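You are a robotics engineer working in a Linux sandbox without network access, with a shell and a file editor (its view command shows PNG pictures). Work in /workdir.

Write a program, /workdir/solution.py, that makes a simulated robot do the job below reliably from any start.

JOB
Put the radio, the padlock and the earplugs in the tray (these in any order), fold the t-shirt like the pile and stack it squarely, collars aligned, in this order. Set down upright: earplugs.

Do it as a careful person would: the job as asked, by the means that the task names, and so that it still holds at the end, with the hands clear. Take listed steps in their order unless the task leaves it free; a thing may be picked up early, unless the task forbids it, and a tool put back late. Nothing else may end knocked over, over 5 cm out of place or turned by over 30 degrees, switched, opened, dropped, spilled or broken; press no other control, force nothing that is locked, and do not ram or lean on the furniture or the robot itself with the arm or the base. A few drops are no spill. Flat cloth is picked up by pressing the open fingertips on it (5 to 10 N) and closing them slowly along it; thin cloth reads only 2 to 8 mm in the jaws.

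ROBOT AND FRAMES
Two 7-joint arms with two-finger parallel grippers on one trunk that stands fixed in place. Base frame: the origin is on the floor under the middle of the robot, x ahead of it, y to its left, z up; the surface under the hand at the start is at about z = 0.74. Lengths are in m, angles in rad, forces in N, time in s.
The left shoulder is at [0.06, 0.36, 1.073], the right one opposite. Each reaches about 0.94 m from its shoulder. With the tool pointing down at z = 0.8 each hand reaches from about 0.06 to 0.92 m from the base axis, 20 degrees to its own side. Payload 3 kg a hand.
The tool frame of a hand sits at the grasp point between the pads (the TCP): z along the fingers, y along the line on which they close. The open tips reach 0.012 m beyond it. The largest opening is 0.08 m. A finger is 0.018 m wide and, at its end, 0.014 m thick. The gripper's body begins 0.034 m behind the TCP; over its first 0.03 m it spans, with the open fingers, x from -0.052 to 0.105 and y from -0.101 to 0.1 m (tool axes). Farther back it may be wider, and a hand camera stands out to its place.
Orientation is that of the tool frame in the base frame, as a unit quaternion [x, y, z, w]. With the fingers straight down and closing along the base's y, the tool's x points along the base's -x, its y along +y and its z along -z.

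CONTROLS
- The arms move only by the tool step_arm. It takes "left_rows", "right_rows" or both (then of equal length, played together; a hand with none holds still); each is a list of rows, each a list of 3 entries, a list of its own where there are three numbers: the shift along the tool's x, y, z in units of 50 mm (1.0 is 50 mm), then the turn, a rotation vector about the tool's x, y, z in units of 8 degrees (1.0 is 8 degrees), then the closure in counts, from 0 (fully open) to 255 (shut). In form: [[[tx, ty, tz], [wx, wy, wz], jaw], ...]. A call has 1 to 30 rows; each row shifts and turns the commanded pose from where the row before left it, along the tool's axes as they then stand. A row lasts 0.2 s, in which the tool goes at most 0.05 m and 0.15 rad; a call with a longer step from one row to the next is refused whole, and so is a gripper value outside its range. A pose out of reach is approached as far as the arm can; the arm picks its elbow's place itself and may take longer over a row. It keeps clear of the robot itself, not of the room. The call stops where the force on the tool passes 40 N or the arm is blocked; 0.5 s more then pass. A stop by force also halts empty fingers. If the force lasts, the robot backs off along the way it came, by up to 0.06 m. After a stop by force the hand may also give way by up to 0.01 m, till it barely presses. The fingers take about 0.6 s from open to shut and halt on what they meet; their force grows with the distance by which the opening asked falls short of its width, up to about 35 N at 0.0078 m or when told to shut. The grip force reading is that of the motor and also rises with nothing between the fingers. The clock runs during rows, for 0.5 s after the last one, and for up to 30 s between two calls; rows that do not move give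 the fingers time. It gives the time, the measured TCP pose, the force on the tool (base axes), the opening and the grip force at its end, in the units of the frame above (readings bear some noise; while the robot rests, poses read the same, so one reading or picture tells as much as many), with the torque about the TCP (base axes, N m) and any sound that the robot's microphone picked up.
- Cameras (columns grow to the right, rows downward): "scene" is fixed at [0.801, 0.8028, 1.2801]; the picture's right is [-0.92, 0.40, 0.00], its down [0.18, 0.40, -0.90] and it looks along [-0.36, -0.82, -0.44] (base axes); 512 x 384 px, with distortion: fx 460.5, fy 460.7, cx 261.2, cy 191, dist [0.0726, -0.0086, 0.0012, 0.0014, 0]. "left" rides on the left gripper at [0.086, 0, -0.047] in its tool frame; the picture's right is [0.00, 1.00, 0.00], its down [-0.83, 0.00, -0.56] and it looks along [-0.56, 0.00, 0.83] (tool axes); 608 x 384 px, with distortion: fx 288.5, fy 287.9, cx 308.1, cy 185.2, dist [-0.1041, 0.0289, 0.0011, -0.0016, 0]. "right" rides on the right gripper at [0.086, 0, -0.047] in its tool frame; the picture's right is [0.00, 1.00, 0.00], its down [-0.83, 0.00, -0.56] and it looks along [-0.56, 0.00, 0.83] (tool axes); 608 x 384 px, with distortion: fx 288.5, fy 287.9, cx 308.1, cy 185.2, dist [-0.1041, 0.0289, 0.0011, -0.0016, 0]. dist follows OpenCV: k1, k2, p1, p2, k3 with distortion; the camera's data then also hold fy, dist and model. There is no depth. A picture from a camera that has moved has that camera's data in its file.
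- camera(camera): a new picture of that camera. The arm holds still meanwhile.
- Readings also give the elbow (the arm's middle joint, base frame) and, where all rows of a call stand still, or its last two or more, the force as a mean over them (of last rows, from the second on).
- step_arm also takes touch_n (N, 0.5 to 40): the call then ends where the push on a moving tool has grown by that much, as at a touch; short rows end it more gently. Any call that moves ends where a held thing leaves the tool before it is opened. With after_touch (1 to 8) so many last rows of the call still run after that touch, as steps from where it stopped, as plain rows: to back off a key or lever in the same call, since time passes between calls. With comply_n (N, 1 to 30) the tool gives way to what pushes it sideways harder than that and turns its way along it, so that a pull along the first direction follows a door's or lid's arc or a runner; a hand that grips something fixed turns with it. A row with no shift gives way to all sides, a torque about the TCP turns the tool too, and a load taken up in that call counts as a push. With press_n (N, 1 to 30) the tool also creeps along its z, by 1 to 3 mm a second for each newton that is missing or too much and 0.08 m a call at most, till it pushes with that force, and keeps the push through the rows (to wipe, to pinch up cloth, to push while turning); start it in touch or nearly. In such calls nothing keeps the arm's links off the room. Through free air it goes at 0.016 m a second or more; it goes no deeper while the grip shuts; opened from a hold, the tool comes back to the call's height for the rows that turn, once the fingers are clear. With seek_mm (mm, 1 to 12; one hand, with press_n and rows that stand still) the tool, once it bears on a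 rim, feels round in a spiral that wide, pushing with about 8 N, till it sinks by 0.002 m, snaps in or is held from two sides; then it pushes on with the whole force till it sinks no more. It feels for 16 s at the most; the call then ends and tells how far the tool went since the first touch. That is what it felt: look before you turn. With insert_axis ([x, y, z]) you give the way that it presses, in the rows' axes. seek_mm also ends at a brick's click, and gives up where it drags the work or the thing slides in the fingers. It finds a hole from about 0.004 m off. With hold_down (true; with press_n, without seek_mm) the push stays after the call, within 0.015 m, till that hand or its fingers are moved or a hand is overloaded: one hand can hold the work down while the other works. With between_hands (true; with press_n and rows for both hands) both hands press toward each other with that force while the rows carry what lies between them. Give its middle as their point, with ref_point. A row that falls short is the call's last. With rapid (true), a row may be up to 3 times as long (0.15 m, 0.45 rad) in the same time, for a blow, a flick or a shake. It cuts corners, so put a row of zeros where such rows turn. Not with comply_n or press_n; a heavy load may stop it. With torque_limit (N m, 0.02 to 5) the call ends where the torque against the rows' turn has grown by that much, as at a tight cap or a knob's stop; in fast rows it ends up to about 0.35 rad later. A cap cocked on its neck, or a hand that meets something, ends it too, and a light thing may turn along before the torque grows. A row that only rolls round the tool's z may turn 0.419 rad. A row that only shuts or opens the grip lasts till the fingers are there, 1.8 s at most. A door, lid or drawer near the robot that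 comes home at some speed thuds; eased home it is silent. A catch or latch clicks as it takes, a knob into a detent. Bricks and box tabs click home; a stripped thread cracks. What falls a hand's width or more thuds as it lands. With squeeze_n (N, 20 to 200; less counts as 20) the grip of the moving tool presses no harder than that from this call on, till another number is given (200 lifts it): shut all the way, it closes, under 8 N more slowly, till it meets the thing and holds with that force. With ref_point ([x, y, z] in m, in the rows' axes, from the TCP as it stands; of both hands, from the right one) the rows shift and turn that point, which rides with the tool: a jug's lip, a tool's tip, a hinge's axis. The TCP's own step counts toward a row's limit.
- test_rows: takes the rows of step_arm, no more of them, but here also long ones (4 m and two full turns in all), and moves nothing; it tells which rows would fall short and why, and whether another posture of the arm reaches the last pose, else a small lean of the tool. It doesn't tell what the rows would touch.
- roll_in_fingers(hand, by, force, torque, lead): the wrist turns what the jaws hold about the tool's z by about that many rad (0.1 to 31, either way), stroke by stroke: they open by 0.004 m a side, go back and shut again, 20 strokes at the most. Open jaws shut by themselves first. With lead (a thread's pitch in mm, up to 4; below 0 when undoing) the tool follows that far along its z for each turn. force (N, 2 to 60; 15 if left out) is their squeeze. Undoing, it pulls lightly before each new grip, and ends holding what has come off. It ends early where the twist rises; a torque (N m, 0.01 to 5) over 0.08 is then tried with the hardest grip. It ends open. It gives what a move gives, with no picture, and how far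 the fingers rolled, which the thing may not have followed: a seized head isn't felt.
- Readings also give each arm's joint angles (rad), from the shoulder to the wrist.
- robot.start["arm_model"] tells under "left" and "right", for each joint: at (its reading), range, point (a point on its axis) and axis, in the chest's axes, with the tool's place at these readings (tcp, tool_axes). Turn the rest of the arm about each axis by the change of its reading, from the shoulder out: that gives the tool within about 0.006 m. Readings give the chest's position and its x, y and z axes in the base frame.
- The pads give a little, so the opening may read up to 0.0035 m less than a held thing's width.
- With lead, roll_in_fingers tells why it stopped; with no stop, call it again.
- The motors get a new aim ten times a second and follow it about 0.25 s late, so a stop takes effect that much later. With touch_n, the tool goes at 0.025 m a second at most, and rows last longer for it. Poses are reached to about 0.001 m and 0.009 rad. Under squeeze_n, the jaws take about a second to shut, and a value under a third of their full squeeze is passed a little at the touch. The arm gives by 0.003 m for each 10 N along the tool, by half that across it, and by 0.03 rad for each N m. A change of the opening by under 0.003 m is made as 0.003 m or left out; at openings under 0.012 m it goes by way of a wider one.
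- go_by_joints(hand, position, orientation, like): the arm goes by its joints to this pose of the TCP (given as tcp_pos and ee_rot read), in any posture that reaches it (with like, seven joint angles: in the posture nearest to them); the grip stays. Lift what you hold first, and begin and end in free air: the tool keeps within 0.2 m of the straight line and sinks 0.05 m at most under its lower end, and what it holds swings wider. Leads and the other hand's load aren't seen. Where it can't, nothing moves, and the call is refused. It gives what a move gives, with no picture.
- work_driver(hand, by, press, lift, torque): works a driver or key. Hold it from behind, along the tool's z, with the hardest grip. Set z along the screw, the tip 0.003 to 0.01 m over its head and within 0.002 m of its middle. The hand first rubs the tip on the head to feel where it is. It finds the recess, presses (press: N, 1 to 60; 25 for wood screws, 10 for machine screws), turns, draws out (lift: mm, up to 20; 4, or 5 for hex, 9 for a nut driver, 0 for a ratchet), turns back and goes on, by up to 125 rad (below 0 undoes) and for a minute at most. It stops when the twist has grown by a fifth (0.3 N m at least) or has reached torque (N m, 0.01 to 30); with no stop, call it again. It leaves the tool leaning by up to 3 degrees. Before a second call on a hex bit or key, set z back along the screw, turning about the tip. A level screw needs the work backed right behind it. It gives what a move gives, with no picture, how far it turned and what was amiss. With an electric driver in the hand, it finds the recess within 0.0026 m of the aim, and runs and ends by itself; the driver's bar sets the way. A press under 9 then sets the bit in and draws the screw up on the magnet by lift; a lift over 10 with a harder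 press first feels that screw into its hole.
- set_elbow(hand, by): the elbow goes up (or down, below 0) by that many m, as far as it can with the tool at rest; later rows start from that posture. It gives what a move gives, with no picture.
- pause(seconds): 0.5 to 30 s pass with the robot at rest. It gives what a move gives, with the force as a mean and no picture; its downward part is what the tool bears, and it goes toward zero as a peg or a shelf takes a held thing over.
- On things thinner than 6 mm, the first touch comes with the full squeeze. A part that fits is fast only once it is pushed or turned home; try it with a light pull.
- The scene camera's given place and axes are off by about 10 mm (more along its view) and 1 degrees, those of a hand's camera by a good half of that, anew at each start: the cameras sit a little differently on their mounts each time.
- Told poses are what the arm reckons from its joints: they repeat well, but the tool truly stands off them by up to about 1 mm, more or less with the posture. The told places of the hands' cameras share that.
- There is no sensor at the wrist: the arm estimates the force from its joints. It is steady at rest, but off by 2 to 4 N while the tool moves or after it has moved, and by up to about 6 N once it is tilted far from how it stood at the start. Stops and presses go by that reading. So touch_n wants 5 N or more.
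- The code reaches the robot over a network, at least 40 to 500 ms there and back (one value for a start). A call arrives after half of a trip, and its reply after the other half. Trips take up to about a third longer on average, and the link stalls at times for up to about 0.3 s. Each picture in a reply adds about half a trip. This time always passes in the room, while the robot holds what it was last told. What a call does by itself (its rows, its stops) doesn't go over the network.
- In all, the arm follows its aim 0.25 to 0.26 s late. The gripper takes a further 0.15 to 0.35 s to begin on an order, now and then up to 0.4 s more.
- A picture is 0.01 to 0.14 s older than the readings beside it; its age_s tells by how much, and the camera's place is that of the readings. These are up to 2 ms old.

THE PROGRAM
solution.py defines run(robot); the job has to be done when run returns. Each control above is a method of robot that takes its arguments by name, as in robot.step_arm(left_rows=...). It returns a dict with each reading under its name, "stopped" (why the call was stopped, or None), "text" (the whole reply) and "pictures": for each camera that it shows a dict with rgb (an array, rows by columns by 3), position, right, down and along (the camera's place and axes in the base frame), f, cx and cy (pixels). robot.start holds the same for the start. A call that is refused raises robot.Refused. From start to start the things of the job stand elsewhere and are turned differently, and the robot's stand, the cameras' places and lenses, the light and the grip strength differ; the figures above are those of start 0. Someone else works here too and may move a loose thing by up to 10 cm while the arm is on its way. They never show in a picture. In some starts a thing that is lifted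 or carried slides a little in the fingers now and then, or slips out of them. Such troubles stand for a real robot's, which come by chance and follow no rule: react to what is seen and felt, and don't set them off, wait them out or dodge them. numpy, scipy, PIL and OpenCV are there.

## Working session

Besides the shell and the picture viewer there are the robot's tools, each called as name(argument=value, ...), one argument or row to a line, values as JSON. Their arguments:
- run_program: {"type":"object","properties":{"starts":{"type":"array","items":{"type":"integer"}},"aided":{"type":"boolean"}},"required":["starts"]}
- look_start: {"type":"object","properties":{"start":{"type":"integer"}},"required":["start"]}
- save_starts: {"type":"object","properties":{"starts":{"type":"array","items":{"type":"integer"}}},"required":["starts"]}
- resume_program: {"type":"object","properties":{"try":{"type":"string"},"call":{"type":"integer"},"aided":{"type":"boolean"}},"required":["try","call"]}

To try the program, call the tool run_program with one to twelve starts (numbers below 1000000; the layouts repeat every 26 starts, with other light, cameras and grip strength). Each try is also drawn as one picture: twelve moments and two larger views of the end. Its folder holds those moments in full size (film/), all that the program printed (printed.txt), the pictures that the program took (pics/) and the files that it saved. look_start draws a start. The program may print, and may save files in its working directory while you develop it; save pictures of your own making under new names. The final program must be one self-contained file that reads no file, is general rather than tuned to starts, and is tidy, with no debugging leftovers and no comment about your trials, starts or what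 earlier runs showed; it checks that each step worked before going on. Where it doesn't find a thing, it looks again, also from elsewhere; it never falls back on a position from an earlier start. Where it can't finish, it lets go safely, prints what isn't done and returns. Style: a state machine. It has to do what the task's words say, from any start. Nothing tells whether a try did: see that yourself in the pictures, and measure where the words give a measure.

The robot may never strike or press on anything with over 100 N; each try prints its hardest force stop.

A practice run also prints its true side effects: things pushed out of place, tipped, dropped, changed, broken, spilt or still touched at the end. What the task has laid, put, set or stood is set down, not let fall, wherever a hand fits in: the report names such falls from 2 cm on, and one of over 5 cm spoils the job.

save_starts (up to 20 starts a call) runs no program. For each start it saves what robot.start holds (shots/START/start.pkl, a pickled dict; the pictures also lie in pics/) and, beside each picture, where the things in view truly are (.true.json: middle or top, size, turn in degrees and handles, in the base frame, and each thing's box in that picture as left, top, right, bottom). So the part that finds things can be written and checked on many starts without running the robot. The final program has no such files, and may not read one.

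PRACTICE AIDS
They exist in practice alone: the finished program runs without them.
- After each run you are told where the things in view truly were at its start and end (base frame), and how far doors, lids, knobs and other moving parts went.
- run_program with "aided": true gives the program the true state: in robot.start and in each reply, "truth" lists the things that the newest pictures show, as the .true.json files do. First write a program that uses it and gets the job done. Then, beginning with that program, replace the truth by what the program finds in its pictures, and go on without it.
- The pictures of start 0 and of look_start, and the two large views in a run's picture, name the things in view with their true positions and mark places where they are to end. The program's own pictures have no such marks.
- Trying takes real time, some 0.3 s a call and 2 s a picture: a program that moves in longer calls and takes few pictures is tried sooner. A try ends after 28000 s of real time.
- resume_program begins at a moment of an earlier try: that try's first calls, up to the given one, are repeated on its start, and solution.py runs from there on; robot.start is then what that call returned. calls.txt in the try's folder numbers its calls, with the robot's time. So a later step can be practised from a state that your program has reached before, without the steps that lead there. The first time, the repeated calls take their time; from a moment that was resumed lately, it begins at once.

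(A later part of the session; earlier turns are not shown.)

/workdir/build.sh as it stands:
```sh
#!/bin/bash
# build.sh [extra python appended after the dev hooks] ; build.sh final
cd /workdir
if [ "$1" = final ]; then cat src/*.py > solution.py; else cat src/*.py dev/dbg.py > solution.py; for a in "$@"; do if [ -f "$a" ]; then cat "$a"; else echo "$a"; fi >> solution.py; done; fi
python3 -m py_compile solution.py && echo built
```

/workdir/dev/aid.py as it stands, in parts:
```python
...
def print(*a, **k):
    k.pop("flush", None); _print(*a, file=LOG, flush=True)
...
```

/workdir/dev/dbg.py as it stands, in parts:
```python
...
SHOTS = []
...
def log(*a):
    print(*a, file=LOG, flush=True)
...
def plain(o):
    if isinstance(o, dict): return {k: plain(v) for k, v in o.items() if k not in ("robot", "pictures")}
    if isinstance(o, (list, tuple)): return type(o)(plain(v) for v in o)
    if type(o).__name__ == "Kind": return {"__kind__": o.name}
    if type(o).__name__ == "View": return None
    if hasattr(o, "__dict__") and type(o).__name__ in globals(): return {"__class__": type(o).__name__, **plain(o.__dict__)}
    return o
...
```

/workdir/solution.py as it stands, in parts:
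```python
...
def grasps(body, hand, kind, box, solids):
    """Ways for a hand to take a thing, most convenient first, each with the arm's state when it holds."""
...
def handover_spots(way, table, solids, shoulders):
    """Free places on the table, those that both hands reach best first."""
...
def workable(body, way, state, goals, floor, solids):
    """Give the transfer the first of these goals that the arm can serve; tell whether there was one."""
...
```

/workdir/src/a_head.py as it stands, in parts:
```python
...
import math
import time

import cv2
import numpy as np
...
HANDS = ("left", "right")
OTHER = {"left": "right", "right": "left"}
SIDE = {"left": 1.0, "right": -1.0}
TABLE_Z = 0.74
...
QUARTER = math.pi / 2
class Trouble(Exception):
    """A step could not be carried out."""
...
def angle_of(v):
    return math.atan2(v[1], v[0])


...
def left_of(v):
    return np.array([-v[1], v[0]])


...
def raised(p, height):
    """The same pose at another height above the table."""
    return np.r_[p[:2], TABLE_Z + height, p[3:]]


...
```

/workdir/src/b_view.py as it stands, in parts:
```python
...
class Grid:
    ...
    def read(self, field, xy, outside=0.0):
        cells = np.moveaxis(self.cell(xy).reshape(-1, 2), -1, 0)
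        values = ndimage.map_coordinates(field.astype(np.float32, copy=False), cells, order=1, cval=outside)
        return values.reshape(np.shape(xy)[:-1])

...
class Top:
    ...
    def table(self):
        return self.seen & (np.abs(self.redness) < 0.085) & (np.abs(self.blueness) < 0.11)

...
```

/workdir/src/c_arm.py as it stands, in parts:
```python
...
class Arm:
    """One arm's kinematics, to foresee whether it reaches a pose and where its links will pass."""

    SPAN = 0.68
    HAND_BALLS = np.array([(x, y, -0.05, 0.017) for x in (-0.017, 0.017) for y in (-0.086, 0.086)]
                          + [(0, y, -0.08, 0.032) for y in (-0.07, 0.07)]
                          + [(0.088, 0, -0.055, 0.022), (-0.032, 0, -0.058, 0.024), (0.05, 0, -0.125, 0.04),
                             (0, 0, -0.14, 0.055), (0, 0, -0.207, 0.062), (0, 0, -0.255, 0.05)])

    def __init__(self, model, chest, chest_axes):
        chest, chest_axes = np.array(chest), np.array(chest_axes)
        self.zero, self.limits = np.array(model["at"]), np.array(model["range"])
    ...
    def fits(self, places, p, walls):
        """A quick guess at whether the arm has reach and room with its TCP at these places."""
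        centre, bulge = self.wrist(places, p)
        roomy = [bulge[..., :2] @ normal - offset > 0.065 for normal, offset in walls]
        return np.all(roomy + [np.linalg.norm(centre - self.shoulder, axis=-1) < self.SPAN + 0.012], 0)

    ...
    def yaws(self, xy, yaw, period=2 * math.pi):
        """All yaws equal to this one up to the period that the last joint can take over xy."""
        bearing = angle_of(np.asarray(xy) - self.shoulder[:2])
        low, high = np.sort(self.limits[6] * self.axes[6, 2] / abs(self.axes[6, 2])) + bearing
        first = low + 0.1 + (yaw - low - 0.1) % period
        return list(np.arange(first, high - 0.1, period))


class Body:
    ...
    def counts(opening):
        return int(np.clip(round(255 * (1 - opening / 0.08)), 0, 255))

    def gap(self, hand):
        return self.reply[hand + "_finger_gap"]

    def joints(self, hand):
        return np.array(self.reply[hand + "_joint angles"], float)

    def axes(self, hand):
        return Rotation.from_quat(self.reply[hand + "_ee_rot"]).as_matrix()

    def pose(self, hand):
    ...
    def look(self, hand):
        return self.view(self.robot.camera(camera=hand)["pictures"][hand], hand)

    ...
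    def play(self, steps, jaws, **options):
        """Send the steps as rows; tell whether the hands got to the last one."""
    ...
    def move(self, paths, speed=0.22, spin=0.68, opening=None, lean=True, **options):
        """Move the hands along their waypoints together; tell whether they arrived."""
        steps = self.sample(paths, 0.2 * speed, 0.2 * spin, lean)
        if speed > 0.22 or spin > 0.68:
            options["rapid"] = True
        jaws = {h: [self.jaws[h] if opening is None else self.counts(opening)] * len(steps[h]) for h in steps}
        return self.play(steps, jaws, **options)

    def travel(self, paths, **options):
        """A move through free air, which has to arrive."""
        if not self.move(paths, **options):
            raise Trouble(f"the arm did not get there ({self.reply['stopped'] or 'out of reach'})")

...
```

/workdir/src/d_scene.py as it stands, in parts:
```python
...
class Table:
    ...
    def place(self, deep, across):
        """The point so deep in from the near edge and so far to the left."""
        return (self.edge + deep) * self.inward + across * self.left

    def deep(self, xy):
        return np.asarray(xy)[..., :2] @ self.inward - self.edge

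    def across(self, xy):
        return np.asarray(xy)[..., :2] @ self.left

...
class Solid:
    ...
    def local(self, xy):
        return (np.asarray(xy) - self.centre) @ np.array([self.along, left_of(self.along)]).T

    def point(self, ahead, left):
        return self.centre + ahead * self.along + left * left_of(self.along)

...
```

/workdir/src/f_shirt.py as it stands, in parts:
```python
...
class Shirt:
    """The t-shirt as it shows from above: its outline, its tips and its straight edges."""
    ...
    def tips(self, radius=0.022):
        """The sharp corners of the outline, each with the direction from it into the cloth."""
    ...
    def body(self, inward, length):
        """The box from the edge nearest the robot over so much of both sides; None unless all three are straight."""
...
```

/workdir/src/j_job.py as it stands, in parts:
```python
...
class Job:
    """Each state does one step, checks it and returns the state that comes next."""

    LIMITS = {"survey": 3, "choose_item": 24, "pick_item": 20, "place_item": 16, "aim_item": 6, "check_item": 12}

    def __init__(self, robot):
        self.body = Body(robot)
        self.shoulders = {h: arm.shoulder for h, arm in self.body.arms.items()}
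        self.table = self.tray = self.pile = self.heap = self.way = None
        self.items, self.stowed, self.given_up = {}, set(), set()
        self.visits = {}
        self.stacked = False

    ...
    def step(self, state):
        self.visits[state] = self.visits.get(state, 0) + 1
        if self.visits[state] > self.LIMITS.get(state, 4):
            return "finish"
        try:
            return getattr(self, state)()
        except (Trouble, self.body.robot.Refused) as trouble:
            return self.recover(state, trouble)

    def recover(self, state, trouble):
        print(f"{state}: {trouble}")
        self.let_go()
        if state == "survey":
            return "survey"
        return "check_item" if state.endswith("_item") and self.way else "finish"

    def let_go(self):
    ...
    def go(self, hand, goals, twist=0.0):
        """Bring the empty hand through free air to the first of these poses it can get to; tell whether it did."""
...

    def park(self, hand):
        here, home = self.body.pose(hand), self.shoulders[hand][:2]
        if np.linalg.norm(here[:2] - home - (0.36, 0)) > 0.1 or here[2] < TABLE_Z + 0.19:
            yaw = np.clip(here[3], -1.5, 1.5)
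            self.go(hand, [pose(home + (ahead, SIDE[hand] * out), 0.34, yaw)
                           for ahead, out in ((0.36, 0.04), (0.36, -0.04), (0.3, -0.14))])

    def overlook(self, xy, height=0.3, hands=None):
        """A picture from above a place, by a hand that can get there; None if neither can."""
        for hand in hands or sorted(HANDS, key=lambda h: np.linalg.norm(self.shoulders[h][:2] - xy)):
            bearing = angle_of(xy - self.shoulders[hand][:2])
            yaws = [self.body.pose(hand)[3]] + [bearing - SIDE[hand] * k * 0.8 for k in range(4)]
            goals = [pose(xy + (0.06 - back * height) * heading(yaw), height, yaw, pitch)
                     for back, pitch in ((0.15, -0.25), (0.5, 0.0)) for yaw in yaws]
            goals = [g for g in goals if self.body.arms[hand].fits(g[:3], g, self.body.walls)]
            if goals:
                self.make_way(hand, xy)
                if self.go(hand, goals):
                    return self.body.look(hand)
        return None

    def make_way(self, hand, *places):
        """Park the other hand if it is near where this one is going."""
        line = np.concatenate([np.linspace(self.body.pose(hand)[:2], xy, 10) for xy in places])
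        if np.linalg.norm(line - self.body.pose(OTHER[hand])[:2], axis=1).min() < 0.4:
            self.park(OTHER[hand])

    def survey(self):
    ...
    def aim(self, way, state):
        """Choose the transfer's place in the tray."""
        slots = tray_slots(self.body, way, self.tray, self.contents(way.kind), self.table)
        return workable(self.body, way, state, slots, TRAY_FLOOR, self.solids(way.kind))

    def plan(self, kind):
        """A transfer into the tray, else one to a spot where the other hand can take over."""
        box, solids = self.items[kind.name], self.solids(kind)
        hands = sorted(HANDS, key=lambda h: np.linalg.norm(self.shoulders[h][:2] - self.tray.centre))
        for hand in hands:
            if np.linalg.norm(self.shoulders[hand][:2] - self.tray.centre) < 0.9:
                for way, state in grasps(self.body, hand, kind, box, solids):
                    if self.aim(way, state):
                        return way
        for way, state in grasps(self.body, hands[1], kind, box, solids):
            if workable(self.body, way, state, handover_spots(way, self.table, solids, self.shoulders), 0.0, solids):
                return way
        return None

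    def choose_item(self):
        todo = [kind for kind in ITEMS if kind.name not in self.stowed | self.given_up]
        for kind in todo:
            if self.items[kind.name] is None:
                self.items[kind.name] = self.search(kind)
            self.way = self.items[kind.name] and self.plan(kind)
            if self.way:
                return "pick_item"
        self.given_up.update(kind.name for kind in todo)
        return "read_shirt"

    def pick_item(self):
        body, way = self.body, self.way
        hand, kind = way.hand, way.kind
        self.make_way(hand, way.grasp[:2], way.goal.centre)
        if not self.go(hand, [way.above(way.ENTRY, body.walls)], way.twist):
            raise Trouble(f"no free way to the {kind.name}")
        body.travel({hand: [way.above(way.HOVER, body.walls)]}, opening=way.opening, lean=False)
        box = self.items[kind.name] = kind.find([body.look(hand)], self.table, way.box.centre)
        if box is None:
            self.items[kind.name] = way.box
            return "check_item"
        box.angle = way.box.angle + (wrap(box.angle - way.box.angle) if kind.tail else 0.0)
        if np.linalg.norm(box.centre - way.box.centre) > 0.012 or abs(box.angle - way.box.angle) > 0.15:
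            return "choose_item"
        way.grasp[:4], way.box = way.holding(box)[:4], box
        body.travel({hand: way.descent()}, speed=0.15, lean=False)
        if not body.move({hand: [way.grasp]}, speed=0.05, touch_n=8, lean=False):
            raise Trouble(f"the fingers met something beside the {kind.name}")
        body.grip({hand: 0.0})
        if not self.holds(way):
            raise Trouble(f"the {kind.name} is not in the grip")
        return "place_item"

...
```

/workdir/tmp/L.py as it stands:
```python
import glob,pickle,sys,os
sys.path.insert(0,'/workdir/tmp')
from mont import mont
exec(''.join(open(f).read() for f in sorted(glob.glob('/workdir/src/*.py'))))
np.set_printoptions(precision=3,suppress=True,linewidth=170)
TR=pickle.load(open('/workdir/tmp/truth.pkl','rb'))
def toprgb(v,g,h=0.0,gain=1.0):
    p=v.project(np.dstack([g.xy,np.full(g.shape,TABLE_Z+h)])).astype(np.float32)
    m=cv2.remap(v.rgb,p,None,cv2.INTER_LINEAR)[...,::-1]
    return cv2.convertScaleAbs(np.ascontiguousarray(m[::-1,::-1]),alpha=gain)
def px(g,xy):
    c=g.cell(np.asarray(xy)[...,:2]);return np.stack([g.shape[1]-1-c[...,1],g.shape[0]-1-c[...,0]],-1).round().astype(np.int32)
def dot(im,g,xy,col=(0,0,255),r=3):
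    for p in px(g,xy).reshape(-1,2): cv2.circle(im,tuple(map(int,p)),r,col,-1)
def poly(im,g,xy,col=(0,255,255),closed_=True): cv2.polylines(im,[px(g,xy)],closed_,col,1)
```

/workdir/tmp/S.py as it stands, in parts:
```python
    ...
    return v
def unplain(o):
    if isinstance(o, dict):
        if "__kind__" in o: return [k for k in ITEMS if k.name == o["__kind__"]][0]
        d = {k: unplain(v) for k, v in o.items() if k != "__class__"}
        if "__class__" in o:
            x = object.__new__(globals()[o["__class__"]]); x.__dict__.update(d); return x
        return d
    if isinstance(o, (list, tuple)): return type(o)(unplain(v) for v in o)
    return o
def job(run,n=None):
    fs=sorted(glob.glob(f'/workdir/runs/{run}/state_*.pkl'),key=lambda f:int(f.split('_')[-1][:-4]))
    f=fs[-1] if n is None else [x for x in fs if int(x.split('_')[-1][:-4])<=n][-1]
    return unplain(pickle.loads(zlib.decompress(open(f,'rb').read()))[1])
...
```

View /workdir/tmp/a.png

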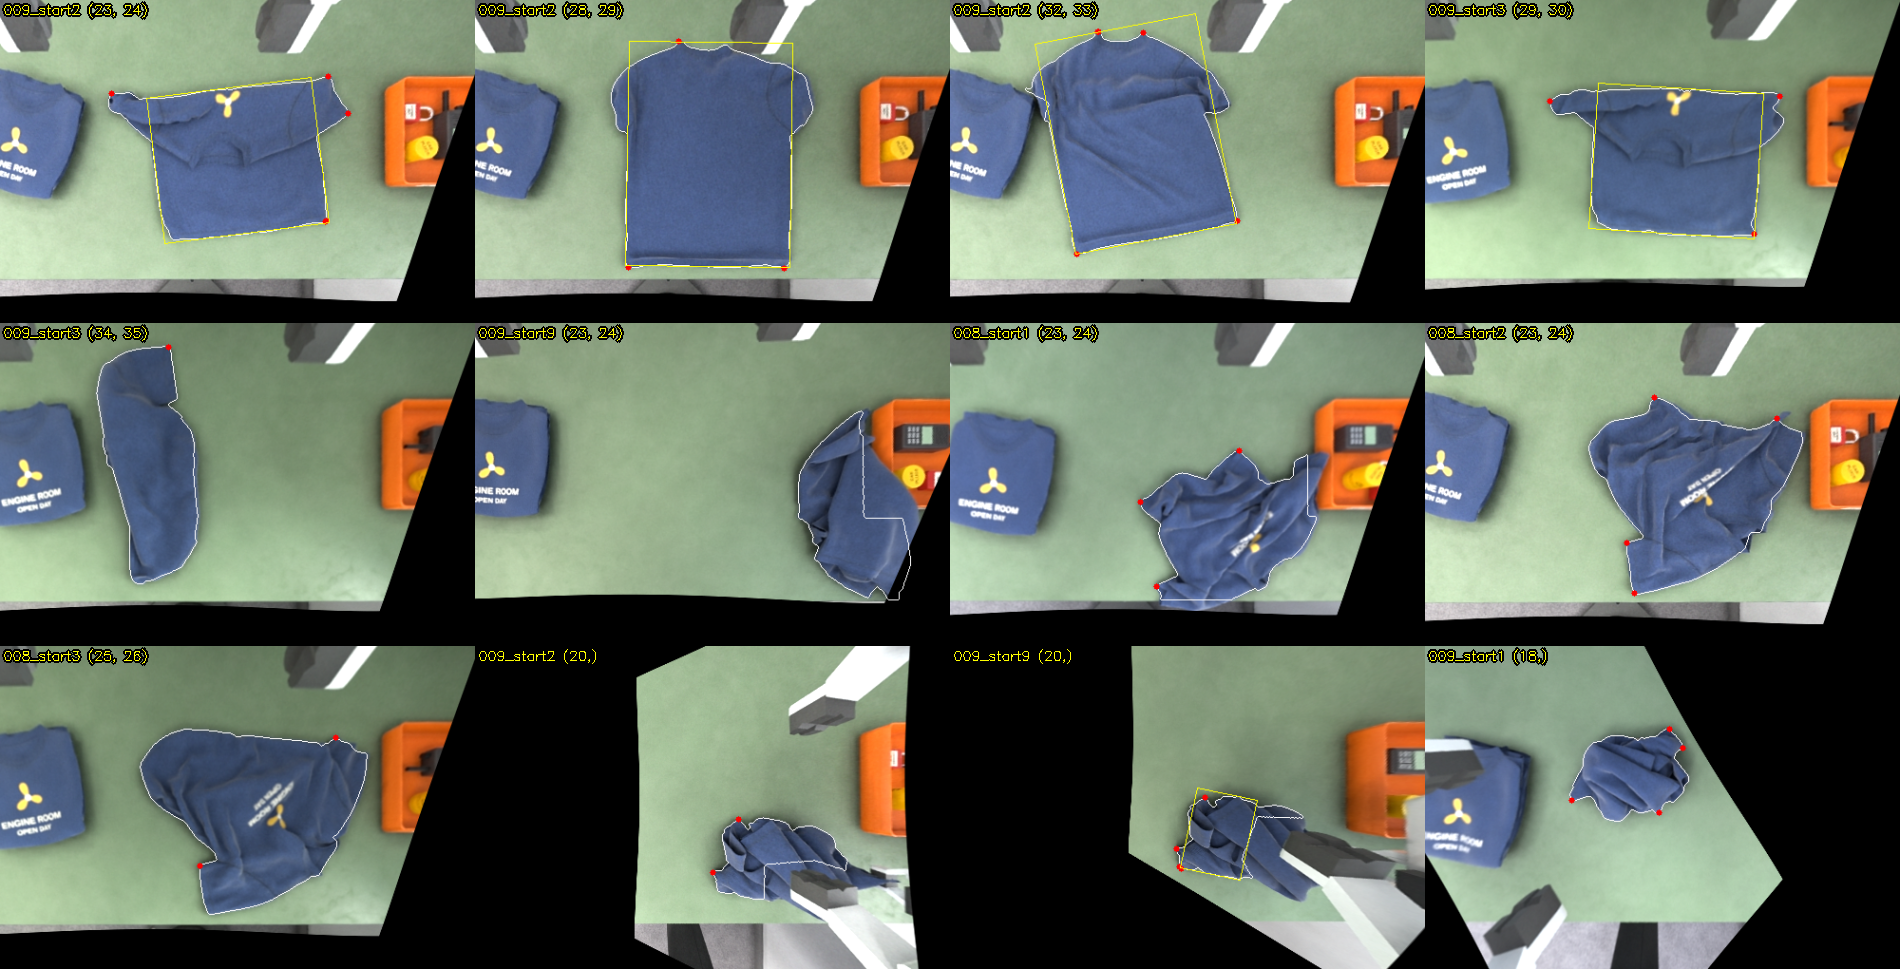

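```bash
cd /workdir && export PYTHONPATH=$PYTHONPATH:tmp && cat > dev/x4.py <<'E'

# ---- cloth experiment
def T(s, tag=""):
    t = s.body.robot.truth.get("blue t-shirt")
    if t:
        K = np.array(t["own_corners"] + [t["neck"]])
        log("   SHIRT", tag, np.c_[s.table.deep(K), s.table.across(K), K[:, 2] - TABLE_Z].round(3).tolist(), "open", t["lies_open"], "top", t["top_z"], t.get("size"))
def scene(s):
    pic = s.body.robot.camera(camera="scene")["pictures"]["scene"]
    SHOTS.append(dict(state=s.body.robot.state, n=s.body.robot.n, hand="scene", png=cv2.imencode(".png", np.ascontiguousarray(pic["rgb"]))[1], truth=dict(s.body.robot.truth)))
    with open("shots.pkl", "ab") as f: pickle.dump(SHOTS[-1], f)
def middle(s, half):
    low, high = s.table.across(s.tray.corners).max(), s.table.across(s.pile.corners).min()
    half = min(half, (high - low) / 2)
    return float(np.clip(0.0, low + half, high - half)), half
def front(s): return max(0.0, 0.36 - s.table.edge)
def see(s, views, height=0.004):
    return Shirt(views, s.table, s.table.place(0.28, s.middle(1)[0]), [s.tray, s.pile], height)
def overview(s, tag):
    b = s.body
    b.travel({h: [raised(b.pose(h), max(0.13, b.pose(h)[2] - TABLE_Z))] for h in HANDS})
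    y = s.middle(0.3)[0]
    b.travel({h: [pose(s.table.place(s.front() + 0.2, y + SIDE[h] * 0.17), 0.42, s.table.yaw, -0.3)] for h in HANDS}, speed=0.4, spin=1.6, opening=0.08)
    sh = s.see([b.look(h) for h in HANDS])
    T(s, tag)
    return sh
def near_yaw(s, h, xy, yaw, period=2*math.pi, want=None):
    ys = s.body.arms[h].yaws(xy, yaw, period)
    want = s.body.pose(h)[3] if want is None else want
    return min(ys, key=lambda y: abs(y - want)) if ys else yaw
def pinch(s, grips, opening, press=7):
    """grips: hand -> (pose where the fingers meet, unit vector to the finger that does the moving, or zero)"""
    b = s.body
    P = {h: p + np.r_[o * opening / 2, 0, 0, 0, 0] for h, (p, o) in grips.items()}
    b.travel({h: [raised(p, 0.13), raised(p, 0.06)] for h, p in P.items()}, speed=0.35, spin=1.6, opening=opening)
    for attempt in range(2):
        b.move({h: [raised(p, 0.02)] for h, p in P.items()}, speed=0.15, opening=opening)
        rows, n = {}, 4
        for h, (p, o) in grips.items():
            sh = b.axes(h).T @ np.r_[-o * opening / 2, 0] / 0.05 / n + (0.004, 0, 0)
            rows[h + "_rows"] = ([[[0, 0, 0], [0, 0, 0], b.jaws[h]]] * 4 + [[sh.tolist(), [0, 0, 0], b.counts(opening * (1 - (i + 1) / n))] for i in range(n)]
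                                 + [[[-0.004, 0, 0], [0, 0, 0], 255]] * 3)
            b.jaws[h] = 255
        b.reply = b.robot.step_arm(**rows, press_n=press)
        P = {h: p for h, p in P.items() if not 0.0005 < b.gap(h) < 0.02}
        grips = {h: grips[h] for h in P}
        if not P: return
        b.move({h: [raised(p, 0.04)] for h, p in P.items()}, opening=opening)
    raise Trouble("no pinch")
def carry(s, paths, **k):
    if not s.body.move(paths, **k): log("CARRY FELL SHORT")
def release(s, hands, opening=0.03, rise=0.004):
    b = s.body
    b.play({h: [b.pose(h) + (0, 0, rise * i / 3, 0, 0, 0) for i in (1, 2, 3)] for h in hands}, {h: [b.counts(opening)] * 3 for h in hands})
def both(s, deep, across, half, height, pitch=0.0):
    return {h: pose(s.table.place(s.front() + deep, across + SIDE[h] * half), height, s.table.yaw - SIDE[h] * QUARTER, pitch) for h in HANDS}
def way(*ps): return {h: [p[h] for p in ps] for h in HANDS}
def stretch(s, deep, y, most, height):
    s.body.move(way(s.both(deep, y, most, height)), touch_n=5, speed=0.1)
    span = s.table.across(s.body.pose("left")) - s.table.across(s.body.pose("right"))
    log("span", span)
    return span / 2
def read_shirt(s):
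    b = s.body; u, v, Y = s.table.inward, s.table.left, s.table.yaw
    log("edge", s.table.edge, "middle", s.middle(1))
    s.park("left")
    sh = s.see([s.overlook(s.heap.centre, 0.3, ["right"])], 0.006)
    T(s, "heap")
    A, d = max(sh.tips(), key=lambda t: t[0] @ (v - 0.5 * u)); A = A + 0.02 * d
    c = s.table.place(min(s.table.deep(sh.centre), max(0.24, 0.62 - s.table.edge)), max(s.table.across(sh.centre), -0.03 if s.table.edge < 0.42 else 0.01))
    log("tip", A, d, "centre", sh.centre, c)
    s.pinch({"right": (pose(A, 0.017, angle_of(d)), 0 * d)}, 0.03)
    s.carry({"right": [pose(A, 0.06, angle_of(d)), pose(A + c - sh.centre, 0.06, angle_of(d)), pose(c - 0.2 * u + 0.03 * v, 0.07, Y), pose(c - 0.18 * u - 0.14 * v, 0.07, Y + 0.8), pose(c - 0.1 * u - 0.27 * v, 0.08, Y + QUARTER)]}, spin=1.0)
    s.heap = None
    return "second"
def second(s):
    b = s.body; u, v, Y = s.table.inward, s.table.left, s.table.yaw
    here = b.pose("right")[:2]
    b.travel({"left": [pose(here + 0.12 * u + 0.27 * v, 0.22, Y - QUARTER, -0.15)]}, speed=0.4, spin=1.5, opening=0.08)
    B, d = max(s.see([b.look("left")], 0.006).tips(), key=lambda t: t[0] @ (u + 0.7 * v))
    T(s, "towed"); log("tip", B, d)
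    s.pinch({"left": (pose(B + 0.011 * d, 0.017, s.near_yaw("left", B, angle_of(d), math.pi, Y - QUARTER)), 0 * d)}, 0.028)
    y, room = s.middle(0.29)
    s.carry(way(s.both(0.14, y, 0.17, 0.25), s.both(0.05, y, 0.225, 0.43)), spin=1.0, speed=0.3)
    half = s.stretch(0.05, y, 0.3, 0.43) - 0.008
    s.carry(way(s.both(0.05, y, half, 0.32), s.both(0.12, y, half, 0.22), s.both(0.35, y, min(half, room - 0.03), 0.05)), speed=0.25)
    s.release(HANDS)
    return "hem"
def hem(s):
    b = s.body; u, v, Y = s.table.inward, s.table.left, s.table.yaw
    box = s.overview("laid").body(u, 0.12)
    if box is None or not 0.15 < box.half[1] < 0.19: return "finish"
    log("box", box.centre, box.half * 2, box.angle)
    s.pinch({h: (pose(box.point(0.036 - box.half[0], SIDE[h] * (box.half[1] - 0.024)), 0.017, box.angle - SIDE[h] * QUARTER), -box.along) for h in HANDS}, 0.028)
    y = s.middle(0.25)[0]
    s.carry(way(s.both(0.12, y, 0.135, 0.15), s.both(0.2, y, 0.14, 0.5)), speed=0.3)
    half = s.stretch(0.2, y, 0.19, 0.5) - 0.005
    far = min(0.52, 0.925 - s.table.edge - s.front())
    if far < 0.5:
        s.carry(way(s.both(far, y, half, 0.48), s.both(far - 0.03, y, half, 0.38), s.both(far - 0.13, y, half, 0.29)), speed=0.55, spin=2.0)
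    else:
        s.carry(way(s.both(far, y, half, 0.49)), spin=1.0)
        s.carry(way(s.both(far, y, half, 0.44), s.both(far - 0.12, y, half, 0.31)), spin=1.0)
    s.carry(way(s.both(0.1, y, half, 0.05), s.both(0.05, y, half, 0.022)), spin=1.0)
    s.release(HANDS)
    return "sides"
def arc(start, end, yaw, pitch=0.0, land=0.024, count=7, lift=0.8):
    r = np.linalg.norm(end - start) / 2
    return [pose(start + (end - start) * (1 - math.cos(t)) / 2, 0.016 + lift * r * math.sin(t) + (land - 0.016) * t / math.pi, yaw, pitch) for t in np.linspace(0, math.pi, count)[1:]]
def sides(s):
    b = s.body
    sh = s.overview("flat"); box = sh.body(s.table.inward, 0.24)
    if box is None or not 0.15 < box.half[1] < 0.19 or box.half[0] < 0.21: return "finish"
    log("box", box.centre, box.half * 2, box.angle, "area", sh.area)
    s.flat = box; s.turn_ = "left"
    return "fold_sides"
def fold_sides(s):
    b = s.body; box = s.flat
    sh = s.overview("before " + s.turn_)
    loc = box.local(sh.outline) + (box.half[0], 0)
    grips, paths = {}, {}
    for h in HANDS:
        sg = SIDE[h]; out = sg * left_of(box.along)
        if h == s.turn_:
            a, l = max(loc[loc[:, 0] > 0.27], key=lambda p: sg * p[1] + 0.3 * p[0]); l = sg * l - 0.028; a -= 0.005
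            W, yaw = 0.103, box.angle - sg * (math.pi + 0.25)
        else:
            a, l = max(loc[loc[:, 0] < 0.15], key=lambda p: sg * p[1] - p[0]); l = sg * l - 0.024; a += 0.018
            W, yaw = 0.09, box.angle
        log("fold", h, a, l)
        p, q = (box.point(a - box.half[0], sg * x) for x in (l, 2 * W - l))
        grips[h], paths[h] = (pose(p, 0.017, yaw), out), arc(p, q, yaw)
    s.pinch(grips, 0.026)
    s.carry(paths, speed=0.12)
    scene(s)
    s.release(HANDS)
    if s.turn_ == "left":
        s.turn_ = "right"; return "fold_sides"
    return "half"
def half(s):
    b = s.body
    sh = s.overview("strip"); box = sh.body(s.table.inward, 0.36)
    if box is None or box.half[1] > 0.135: return "finish"
    log("box", box.centre, box.half * 2, box.angle, "area", sh.area)
    n = box.along; L = 2 * box.half[0]
    A = {h: box.point(0.036 - box.half[0], SIDE[h] * 0.062) for h in HANDS}
    yaw = {h: box.angle - SIDE[h] * QUARTER for h in HANDS}
    s.pinch({h: (pose(A[h], 0.017, yaw[h], 0.18), -n) for h in HANDS}, 0.03)
    back = max(0.0, box.point(box.half[0], 0) @ s.table.inward - 0.77)
    s.carry({h: [pose(A[h] - 0.01 * n, 0.03, yaw[h], 0.18), pose(A[h] - back * n, 0.03, yaw[h], 0.18)] + arc(A[h] - back * n, A[h] + (L - 0.072 - back) * n, yaw[h], 0.18, 0.032, 9, 0.7) for h in HANDS}, speed=0.17)
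    scene(s)
    s.release(HANDS)
    return "stack"
def stack(s):
    b = s.body
    sh = s.overview("half"); box = sh.body(s.table.inward, 0.19)
    if box is None: return "finish"
    log("box", box.centre, box.half * 2, box.angle, "area", sh.area)
    s.park("right")
    n = box.along; L = 2 * box.half[0]; y = box.angle - QUARTER
    F = box.point(-box.half[0], 0)
    s.pinch({"left": (pose(F + 0.04 * n, 0.017, y), -n)}, 0.048, press=8)
    free = L - 0.04
    s.carry({"left": [pose(F + 0.05 * n, 0.08, y), pose(F + 0.15 * n, free + 0.09, y)]}, speed=0.15)
    scene(s); T(s, "lifted")
    p = s.pile; y2 = p.angle + QUARTER
    far = p.point(0.125, 0)
    s.carry({"left": [pose(far, free + 0.09, y2)]}, speed=0.15, spin=0.9)
    scene(s); T(s, "over pile")
    s.carry({"left": [pose(far, free + 0.055, y2), pose(far - 0.05 * p.along, free + 0.0, y2), pose(far - (free + 0.005) * p.along, 0.068, y2, 0, -0.3)]}, speed=0.1)
    scene(s)
    s.release(["left"], 0.045)
    h = b.pose("left")
    b.move({"left": [h + np.r_[-0.02 * p.along, 0.05, 0, 0, 0], raised(h, 0.2)]}, speed=0.12)
    b.look("left"); scene(s)
    s.overlook(p.centre, 0.33, ["left"]); T(s, "end"); log(b.robot.truth.get("blue t-shirt"))
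    return "finish"
for f in (middle, front, see, overview, near_yaw, pinch, carry, release, both, stretch, read_shirt, second, hem, sides, fold_sides, half, stack): setattr(Job, f.__name__, f)
E
python3 - <<'E'
p='/workdir/src/j_job.py';s=open(p).read()
s=s.replace("""        if not body.move({hand: [way.grasp]}, speed=0.05, touch_n=8, lean=False):
""","""        body.move({hand: [way.grasp]}, speed=0.05, touch_n=8, lean=False)
        if body.pose(hand)[2] > way.grasp[2] + 0.006:
""")
open(p,'w').write(s)
p='/workdir/src/c_arm.py';s=open(p).read()
s=s.replace("SPAN = 0.68","SPAN = 0.692").replace("< self.SPAN + 0.012]","< self.SPAN]")
open(p,'w').write(s)
E
./build.sh dev/x4.py; grep -A3 "STATE pick_item after #41" runs/009_start12/log.txt; python3 - <<'E'
from S import *
J=job('009_start12',42);w=J.way;print(w.hand,w.grasp,w.twist,w.goal.centre,J.body.pose('left'),J.body.pose('right'),J.body.joints('left'),J.body.joints('right'))
E
```

```text
built
STATE pick_item after #41 cpu 11.4
  #42 [84.4|130] step n=2  r:[ 0.511 -0.434  0.91 ] g49.7 F[-0.  1. -0.] 
TROUBLE pick_item it found no way there; nothing moved line 1167
STATE check_item after #43 cpu 11.4
right [0.403 0.324 0.768 0.785 0.    0.   ] 0.6 [ 0.497 -0.384] [ 0.42   0.44   1.159  0.004 -0.1   -0.002] [ 0.511 -0.434  0.86   0.008  0.004 -0.004] [-0.197 -0.538 -0.01   2.351 -0.024  1.428 -0.197] [ 0.752  0.222 -0.862  2.536  0.361  0.482 -0.426]
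```

```bash
cd /workdir && export PYTHONPATH=$PYTHONPATH:tmp && python3 - <<'E'
p='/workdir/src/j_job.py';s=open(p).read()
a=s.index("    def park(self, hand):");b=s.index("    def overlook(")
s=s[:a]+'''    def park(self, hand, far=False):
        """Draw the hand back to its own side, and farther out if need be."""
        here, home = self.body.pose(hand), self.shoulders[hand][:2]
        spots = [home + (ahead, SIDE[hand] * out) for ahead, out in ((0.3, 0.27), (0.36, 0.04), (0.36, -0.04), (0.3, -0.14))]
        spots = spots if far else spots[1:]
        if np.linalg.norm(here[:2] - spots[0]) > 0.1 or here[2] < TABLE_Z + 0.19:
            self.go(hand, [pose(spot, 0.34, np.clip(here[3], -1.5, 1.5)) for spot in spots])

'''+s[b:]
s=s.replace("""            self.park(OTHER[hand])
""","""            self.park(OTHER[hand], far=(SIDE[OTHER[hand]] * line[:, 1]).max() > 0.2)
""")
a=s.index("    def plan(self, kind):");b=s.index("    def choose_item(")
s=s[:a]+'''    def transfers(self, kind):
        """Transfers into the tray, then those to a spot where the other hand can take over."""
        box, solids = self.items[kind.name], self.solids(kind)
        hands = sorted(HANDS, key=lambda h: np.linalg.norm(self.shoulders[h][:2] - self.tray.centre))
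        for hand in hands:
            if np.linalg.norm(self.shoulders[hand][:2] - self.tray.centre) < 0.9:
                yield from (way for way, state in grasps(self.body, hand, kind, box, solids) if self.aim(way, state))
        for way, state in grasps(self.body, hands[1], kind, box, solids):
            if workable(self.body, way, state, handover_spots(way, self.table, solids, self.shoulders), 0.0, solids):
                yield way

    def plan(self, kind):
        """The handiest transfer; after repeated trouble with a thing, a different one."""
        skipped = 3 * max(0, self.troubles[kind.name] - 1)
        return next(itertools.islice(self.transfers(kind), skipped, None), None) or next(self.transfers(kind), None)

'''+s[b:]
s=s.replace("""        self.visits = {}
""","""        self.visits, self.troubles = Counter(), Counter()
""").replace("self.visits[state] = self.visits.get(state, 0) + 1","self.visits[state] += 1")
s=s.replace("""        return "check_item" if state.endswith("_item") and self.way else "finish"
""","""        if state.endswith("_item") and self.way:
            self.troubles[self.way.kind.name] += 1
            if self.troubles[self.way.kind.name] > 6:
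                self.given_up.add(self.way.kind.name)
            return "choose_item" if state == "check_item" else "check_item"
        return "finish"
""")
s=s.replace('''LIMITS = {"survey": 3, "choose_item": 24, "pick_item": 20, "place_item": 16, "aim_item": 6, "check_item": 12}''','''LIMITS = {"survey": 3, "choose_item": 40, "pick_item": 36, "place_item": 30, "aim_item": 10, "check_item": 36}''')
open(p,'w').write(s)
p='/workdir/src/a_head.py';s=open(p).read()
s=s.replace("import time\n","import time\nfrom collections import Counter\n")
open(p,'w').write(s)
p='/workdir/dev/dbg.py';s=open(p).read()
s=s.replace('''    if isinstance(o, dict): return {k: plain(v)''','''    if isinstance(o, Counter): return o
    if isinstance(o, dict): return {k: plain(v)''').replace('''def unplain(o):
''','''def unplain(o):
    if isinstance(o, Counter): return o
''')
open(p,'w').write(s)
p='/workdir/tmp/S.py';s=open(p).read()
s=s.replace('''def unplain(o):
''','''def unplain(o):
    if isinstance(o, Counter): return o
''')
open(p,'w').write(s)
E
./build.sh dev/x4.py; python3 -m pyflakes solution.py 2>/dev/null | head
```

```text
built
```

run_program(
  starts=[1,2,9,12,18,22],
  aided=true,
)

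```text
start 1: the program ran to its end; ended at 208 s after 123 calls; force stops 0; side effects: none; picture: runs/010_start1/film.png
truly, at the start (base frame, m): radio middle [0.486, -0.376, 0.755], turned -168.0 degrees; shirt tray top [0.69, -0.45, 0.744], turned -90.0 degrees; padlock middle [0.588, -0.174, 0.75], turned -59.0 degrees; earplugs middle [0.466, 0.152, 0.762], turned -84.0 degrees; blue t-shirt middle [0.709, -0.026, 0.77], its own corners (two of the hem, then the upper outer ends) [[0.642, 0.02, 0.742], [0.688, -0.049, 0.744], [0.668, -0.102, 0.741], [0.687, 0.077, 0.741]], the middle of its top edge [0.793, -0.083, 0.749], 17% lying open; tray middle [0.69, -0.45, 0.76], turned -90.0 degrees; folded blue t-shirt middle [0.652, 0.3, 0.771], turned -98.0 degrees; folded blue t-shirt middle [0.661, 0.295, 0.75], turned -101.0 degrees
truly, at the end (base frame, m): radio middle [0.725, -0.459, 0.759], turned -180.0 degrees; shirt tray top [0.69, -0.45, 0.744], turned -90.0 degrees; padlock middle [0.644, -0.484, 0.754], turned -90.0 degrees; earplugs middle [0.645, -0.435, 0.766], turned -40.0 degrees; blue t-shirt middle [0.653, -0.048, 0.748], its own corners (two of the hem, then the upper outer ends) [[0.409, -0.089, 0.76], [0.434, 0.008, 0.758], [0.796, 0.025, 0.755], [0.729, -0.05, 0.747]], the middle of its top edge [0.872, -0.029, 0.742], 53% lying open; folded blue t-shirt middle [0.652, 0.3, 0.771], turned -98.0 degrees; folded blue t-shirt middle [0.661, 0.295, 0.75], turned -101.0 degrees; tray middle [0.69, -0.45, 0.76], turned -90.0 degrees
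pick_item: the radio is not in the grip
half: the arm did not get there (out of reach)
Not done: the t-shirt not folded and stacked

start 2: the program ran to its end; ended at 146 s after 77 calls; force stops 0; side effects: none; picture: runs/010_start2/film.png
truly, at the start (base frame, m): radio middle [0.503, -0.216, 0.755], turned -70.0 degrees; shirt tray top [0.69, -0.4, 0.744], turned -90.0 degrees; padlock middle [0.439, -0.355, 0.75], turned -92.0 degrees; earplugs middle [0.474, 0.27, 0.762], turned -19.0 degrees; blue t-shirt middle [0.631, 0.039, 0.77], its own corners (two of the hem, then the upper outer ends) [[0.553, 0.058, 0.742], [0.62, 0.01, 0.744], [0.62, -0.047, 0.741], [0.575, 0.127, 0.741]], the middle of its top edge [0.731, 0.015, 0.749], 18% lying open; tray middle [0.69, -0.4, 0.76], turned -90.0 degrees; folded blue t-shirt middle [0.688, 0.446, 0.771], turned -106.0 degrees; folded blue t-shirt middle [0.697, 0.445, 0.75], turned -108.0 degrees
truly, at the end (base frame, m): radio middle [0.709, -0.427, 0.759], turned -90.0 degrees; shirt tray top [0.69, -0.4, 0.744], turned -90.0 degrees; padlock middle [0.734, -0.354, 0.754], turned 180.0 degrees; earplugs middle [0.654, -0.342, 0.766], turned -153.0 degrees; blue t-shirt middle [0.496, 0.276, 0.749], its own corners (two of the hem, then the upper outer ends) [[0.423, 0.137, 0.746], [0.533, 0.264, 0.742], [0.721, 0.249, 0.753], [0.369, 0.325, 0.617]], the middle of its top edge [0.505, 0.268, 0.776], 28% lying open
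truly, parts that move: brown mailer right inner wall turns from 90 (shut) to 0 (open) degrees: -0 at the start, -0 to -0 on the way, -0 at the end; brown mailer right front ear turns from 90 (shut) to 0 (open) degrees: -0 at the start, -0 to -0 on the way, -0 at the end; brown mailer right wall top turns from 90 (shut) to 0 (open) degrees: -0 at the start, -0 to -0 on the way, -0 at the end; brown mailer right outer wall turns from 90 (shut) to 0 (open) degrees: -0 at the start, -0 to -0 on the way, -0 at the end
Not done: the t-shirt not folded and stacked

start 9: the program ran to its end; ended at 161 s after 88 calls; force stops 0; side effects: none; picture: runs/010_start9/film.png
truly, at the start (base frame, m): radio middle [0.457, -0.486, 0.755], turned -180.0 degrees; shirt tray top [0.69, -0.65, 0.744], turned -90.0 degrees; padlock middle [0.575, -0.361, 0.75], turned 135.0 degrees; earplugs middle [0.562, -0.021, 0.762], turned 49.0 degrees; blue t-shirt middle [0.667, -0.166, 0.77], its own corners (two of the hem, then the upper outer ends) [[0.601, -0.119, 0.742], [0.646, -0.188, 0.744], [0.625, -0.241, 0.741], [0.647, -0.063, 0.741]], the middle of its top edge [0.75, -0.224, 0.749], 18% lying open; folded blue t-shirt middle [0.685, 0.224, 0.771], turned -92.0 degrees; folded blue t-shirt middle [0.694, 0.225, 0.75], turned -95.0 degrees
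truly, at the end (base frame, m): radio middle [0.728, -0.655, 0.759], turned 180.0 degrees; shirt tray top [0.69, -0.65, 0.744], turned -90.0 degrees; padlock middle [0.637, -0.682, 0.754], turned 90.0 degrees; earplugs middle [0.642, -0.626, 0.766], turned 3.0 degrees; blue t-shirt middle [0.897, -0.1, 0.767], its own corners (two of the hem, then the upper outer ends) [[0.863, -0.241, 0.81], [0.947, 0.036, 0.797], [0.907, 0.075, 0.741], [0.884, -0.295, 0.741]], the middle of its top edge [0.89, -0.074, 0.741], 21% lying open
truly, parts that move: brown mailer right inner wall turns from 90 (shut) to 0 (open) degrees: -0 at the start, -0 to -0 on the way, -0 at the end; brown mailer right front ear turns from 90 (shut) to 0 (open) degrees: -0 at the start, -0 to -0 on the way, -0 at the end; brown mailer right wall top turns from 90 (shut) to 0 (open) degrees: -0 at the start, -0 to -0 on the way, -0 at the end
Not done: the t-shirt not folded and stacked

start 12: the program ran to its end; ended at 284 s after 140 calls; force stops 0; side effects: none; picture: runs/010_start12/film.png
truly, at the start (base frame, m): radio middle [0.348, -0.288, 0.755], turned 147.0 degrees; shirt tray top [0.54, -0.4, 0.744], turned -90.0 degrees; padlock middle [0.351, -0.09, 0.75], turned 116.0 degrees; earplugs middle [0.404, 0.324, 0.762], turned -136.0 degrees; blue t-shirt middle [0.484, 0.048, 0.77], its own corners (two of the hem, then the upper outer ends) [[0.407, 0.071, 0.742], [0.472, 0.02, 0.744], [0.47, -0.037, 0.741], [0.432, 0.139, 0.741]], the middle of its top edge [0.583, 0.02, 0.749], 18% lying open; tray middle [0.54, -0.4, 0.76], turned -90.0 degrees; folded blue t-shirt middle [0.601, 0.466, 0.771], turned -88.0 degrees; folded blue t-shirt middle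 [0.61, 0.471, 0.75], turned -90.0 degrees
truly, at the end (base frame, m): radio middle [0.576, -0.41, 0.759], turned -180.0 degrees; shirt tray top [0.54, -0.4, 0.744], turned -90.0 degrees; padlock middle [0.494, -0.434, 0.754], turned 89.0 degrees; earplugs middle [0.497, -0.386, 0.766], turned -91.0 degrees; blue t-shirt middle [0.627, 0.455, 0.802], its own corners (two of the hem, then the upper outer ends) [[0.7, 0.507, 0.796], [0.659, 0.387, 0.783], [0.744, 0.396, 0.759], [0.693, 0.531, 0.789]], the middle of its top edge [0.676, 0.466, 0.783], 25% lying open; folded blue t-shirt middle [0.601, 0.466, 0.771], turned -88.0 degrees; folded blue t-shirt middle [0.61, 0.471, 0.75], turned -90.0 degrees; tray middle [0.54, -0.4, 0.76], turned -90.0 degrees; licence key case middle [0.47, 0.657, 0.748], turned 3.0 degrees; bus coupler middle [0.355, 0.657, 0.748], turned -2.0 degrees
truly, parts that move: brown mailer right inner wall turns from 90 (shut) to 0 (open) degrees: -0 at the start, -0 to -0 on the way, -0 at the end; brown mailer right wall top turns from 90 (shut) to 0 (open) degrees: -0 at the start, -0 to -0 on the way, -0 at the end; brown mailer right outer wall turns from 90 (shut) to 0 (open) degrees: -0 at the start, -0 to -0 on the way, -0 at the end; brown mailer right front ear turns from 90 (shut) to 0 (open) degrees: -0 at the start, -0 to -0 on the way, -0 at the end; brown mailer right back ear turns from 90 (shut) to 0 (open) degrees: 0 at the start, 0 to 0 on the way, 0 at the end; brown mailer right lid wing turns from 90 (shut) to 0 (open) degrees: 0 at the start, 0 to 0 on the way, 0 at the end
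Not done: the t-shirt not folded and stacked

start 18: the program ran to its end; ended at 184 s after 101 calls; force stops 1, the hardest at 40 N; side effects: none; picture: runs/010_start18/film.png
truly, at the start (base frame, m): radio middle [0.598, -0.402, 0.755], turned 125.0 degrees; shirt tray top [0.79, -0.5, 0.744], turned -90.0 degrees; padlock middle [0.564, -0.186, 0.75], turned -123.0 degrees; earplugs middle [0.564, 0.015, 0.762], turned -81.0 degrees; blue t-shirt middle [0.707, -0.076, 0.77], its own corners (two of the hem, then the upper outer ends) [[0.628, -0.06, 0.742], [0.698, -0.105, 0.744], [0.701, -0.162, 0.741], [0.647, 0.01, 0.741]], the middle of its top edge [0.808, -0.094, 0.749], 18% lying open; folded blue t-shirt middle [0.815, 0.321, 0.771], turned -112.0 degrees; folded blue t-shirt middle [0.825, 0.324, 0.75], turned -114.0 degrees
truly, at the end (base frame, m): radio middle [0.819, -0.51, 0.759], turned 180.0 degrees; shirt tray top [0.79, -0.5, 0.744], turned -90.0 degrees; padlock middle [0.741, -0.534, 0.754], turned -90.0 degrees; earplugs middle [0.717, -0.458, 0.766], turned -36.0 degrees; blue t-shirt middle [0.774, -0.077, 0.748], its own corners (two of the hem, then the upper outer ends) [[0.516, -0.148, 0.759], [0.568, 0.104, 0.742], [0.911, 0.017, 0.771], [0.867, -0.298, 0.751]], the middle of its top edge [0.948, -0.053, 0.742], 71% lying open; folded blue t-shirt middle [0.822, 0.333, 0.75], turned -114.0 degrees; folded blue t-shirt middle [0.804, 0.348, 0.771], turned -109.0 degrees; tray middle [0.79, -0.5, 0.76], turned -90.0 degrees
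fold_sides: the arm did not get there (stopped in row 1 (left hand): the arm was blocked; the commanded pose is now the measured one)
Not done: the t-shirt not folded and stacked

start 22: the program ran to its end; ended at 147 s after 77 calls; force stops 0; side effects: none; picture: runs/010_start22/film.png
truly, at the start (base frame, m): radio middle [0.422, -0.382, 0.755], turned -107.0 degrees; shirt tray top [0.64, -0.35, 0.744], turned -90.0 degrees; padlock middle [0.47, -0.137, 0.75], turned 53.0 degrees; earplugs middle [0.512, 0.279, 0.762], turned -117.0 degrees; blue t-shirt middle [0.688, 0.041, 0.77], its own corners (two of the hem, then the upper outer ends) [[0.607, 0.046, 0.742], [0.682, 0.011, 0.744], [0.692, -0.045, 0.741], [0.616, 0.118, 0.741]], the middle of its top edge [0.79, 0.036, 0.749], 18% lying open; tray middle [0.64, -0.35, 0.76], turned -90.0 degrees
truly, at the end (base frame, m): radio middle [0.661, -0.381, 0.759], turned -91.0 degrees; shirt tray top [0.64, -0.35, 0.744], turned -90.0 degrees; padlock middle [0.686, -0.307, 0.754], turned -179.0 degrees; earplugs middle [0.605, -0.295, 0.766], turned 108.0 degrees; blue t-shirt middle [0.477, 0.295, 0.764], its own corners (two of the hem, then the upper outer ends) [[0.422, 0.143, 0.742], [0.52, 0.285, 0.745], [0.706, 0.301, 0.75], [0.354, 0.193, 0.743]], the middle of its top edge [0.465, 0.33, 0.76], 27% lying open
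truly, parts that move: brown mailer right inner wall turns from 90 (shut) to 0 (open) degrees: -0 at the start, -0 to -0 on the way, -0 at the end; brown mailer right wall top turns from 90 (shut) to 0 (open) degrees: -0 at the start, -0 to -0 on the way, -0 at the end; brown mailer right front ear turns from 90 (shut) to 0 (open) degrees: -0 at the start, -0 to -0 on the way, -0 at the end; brown mailer right outer wall turns from 90 (shut) to 0 (open) degrees: -0 at the start, -0 to -0 on the way, -0 at the end
Not done: the t-shirt not folded and stacked
```

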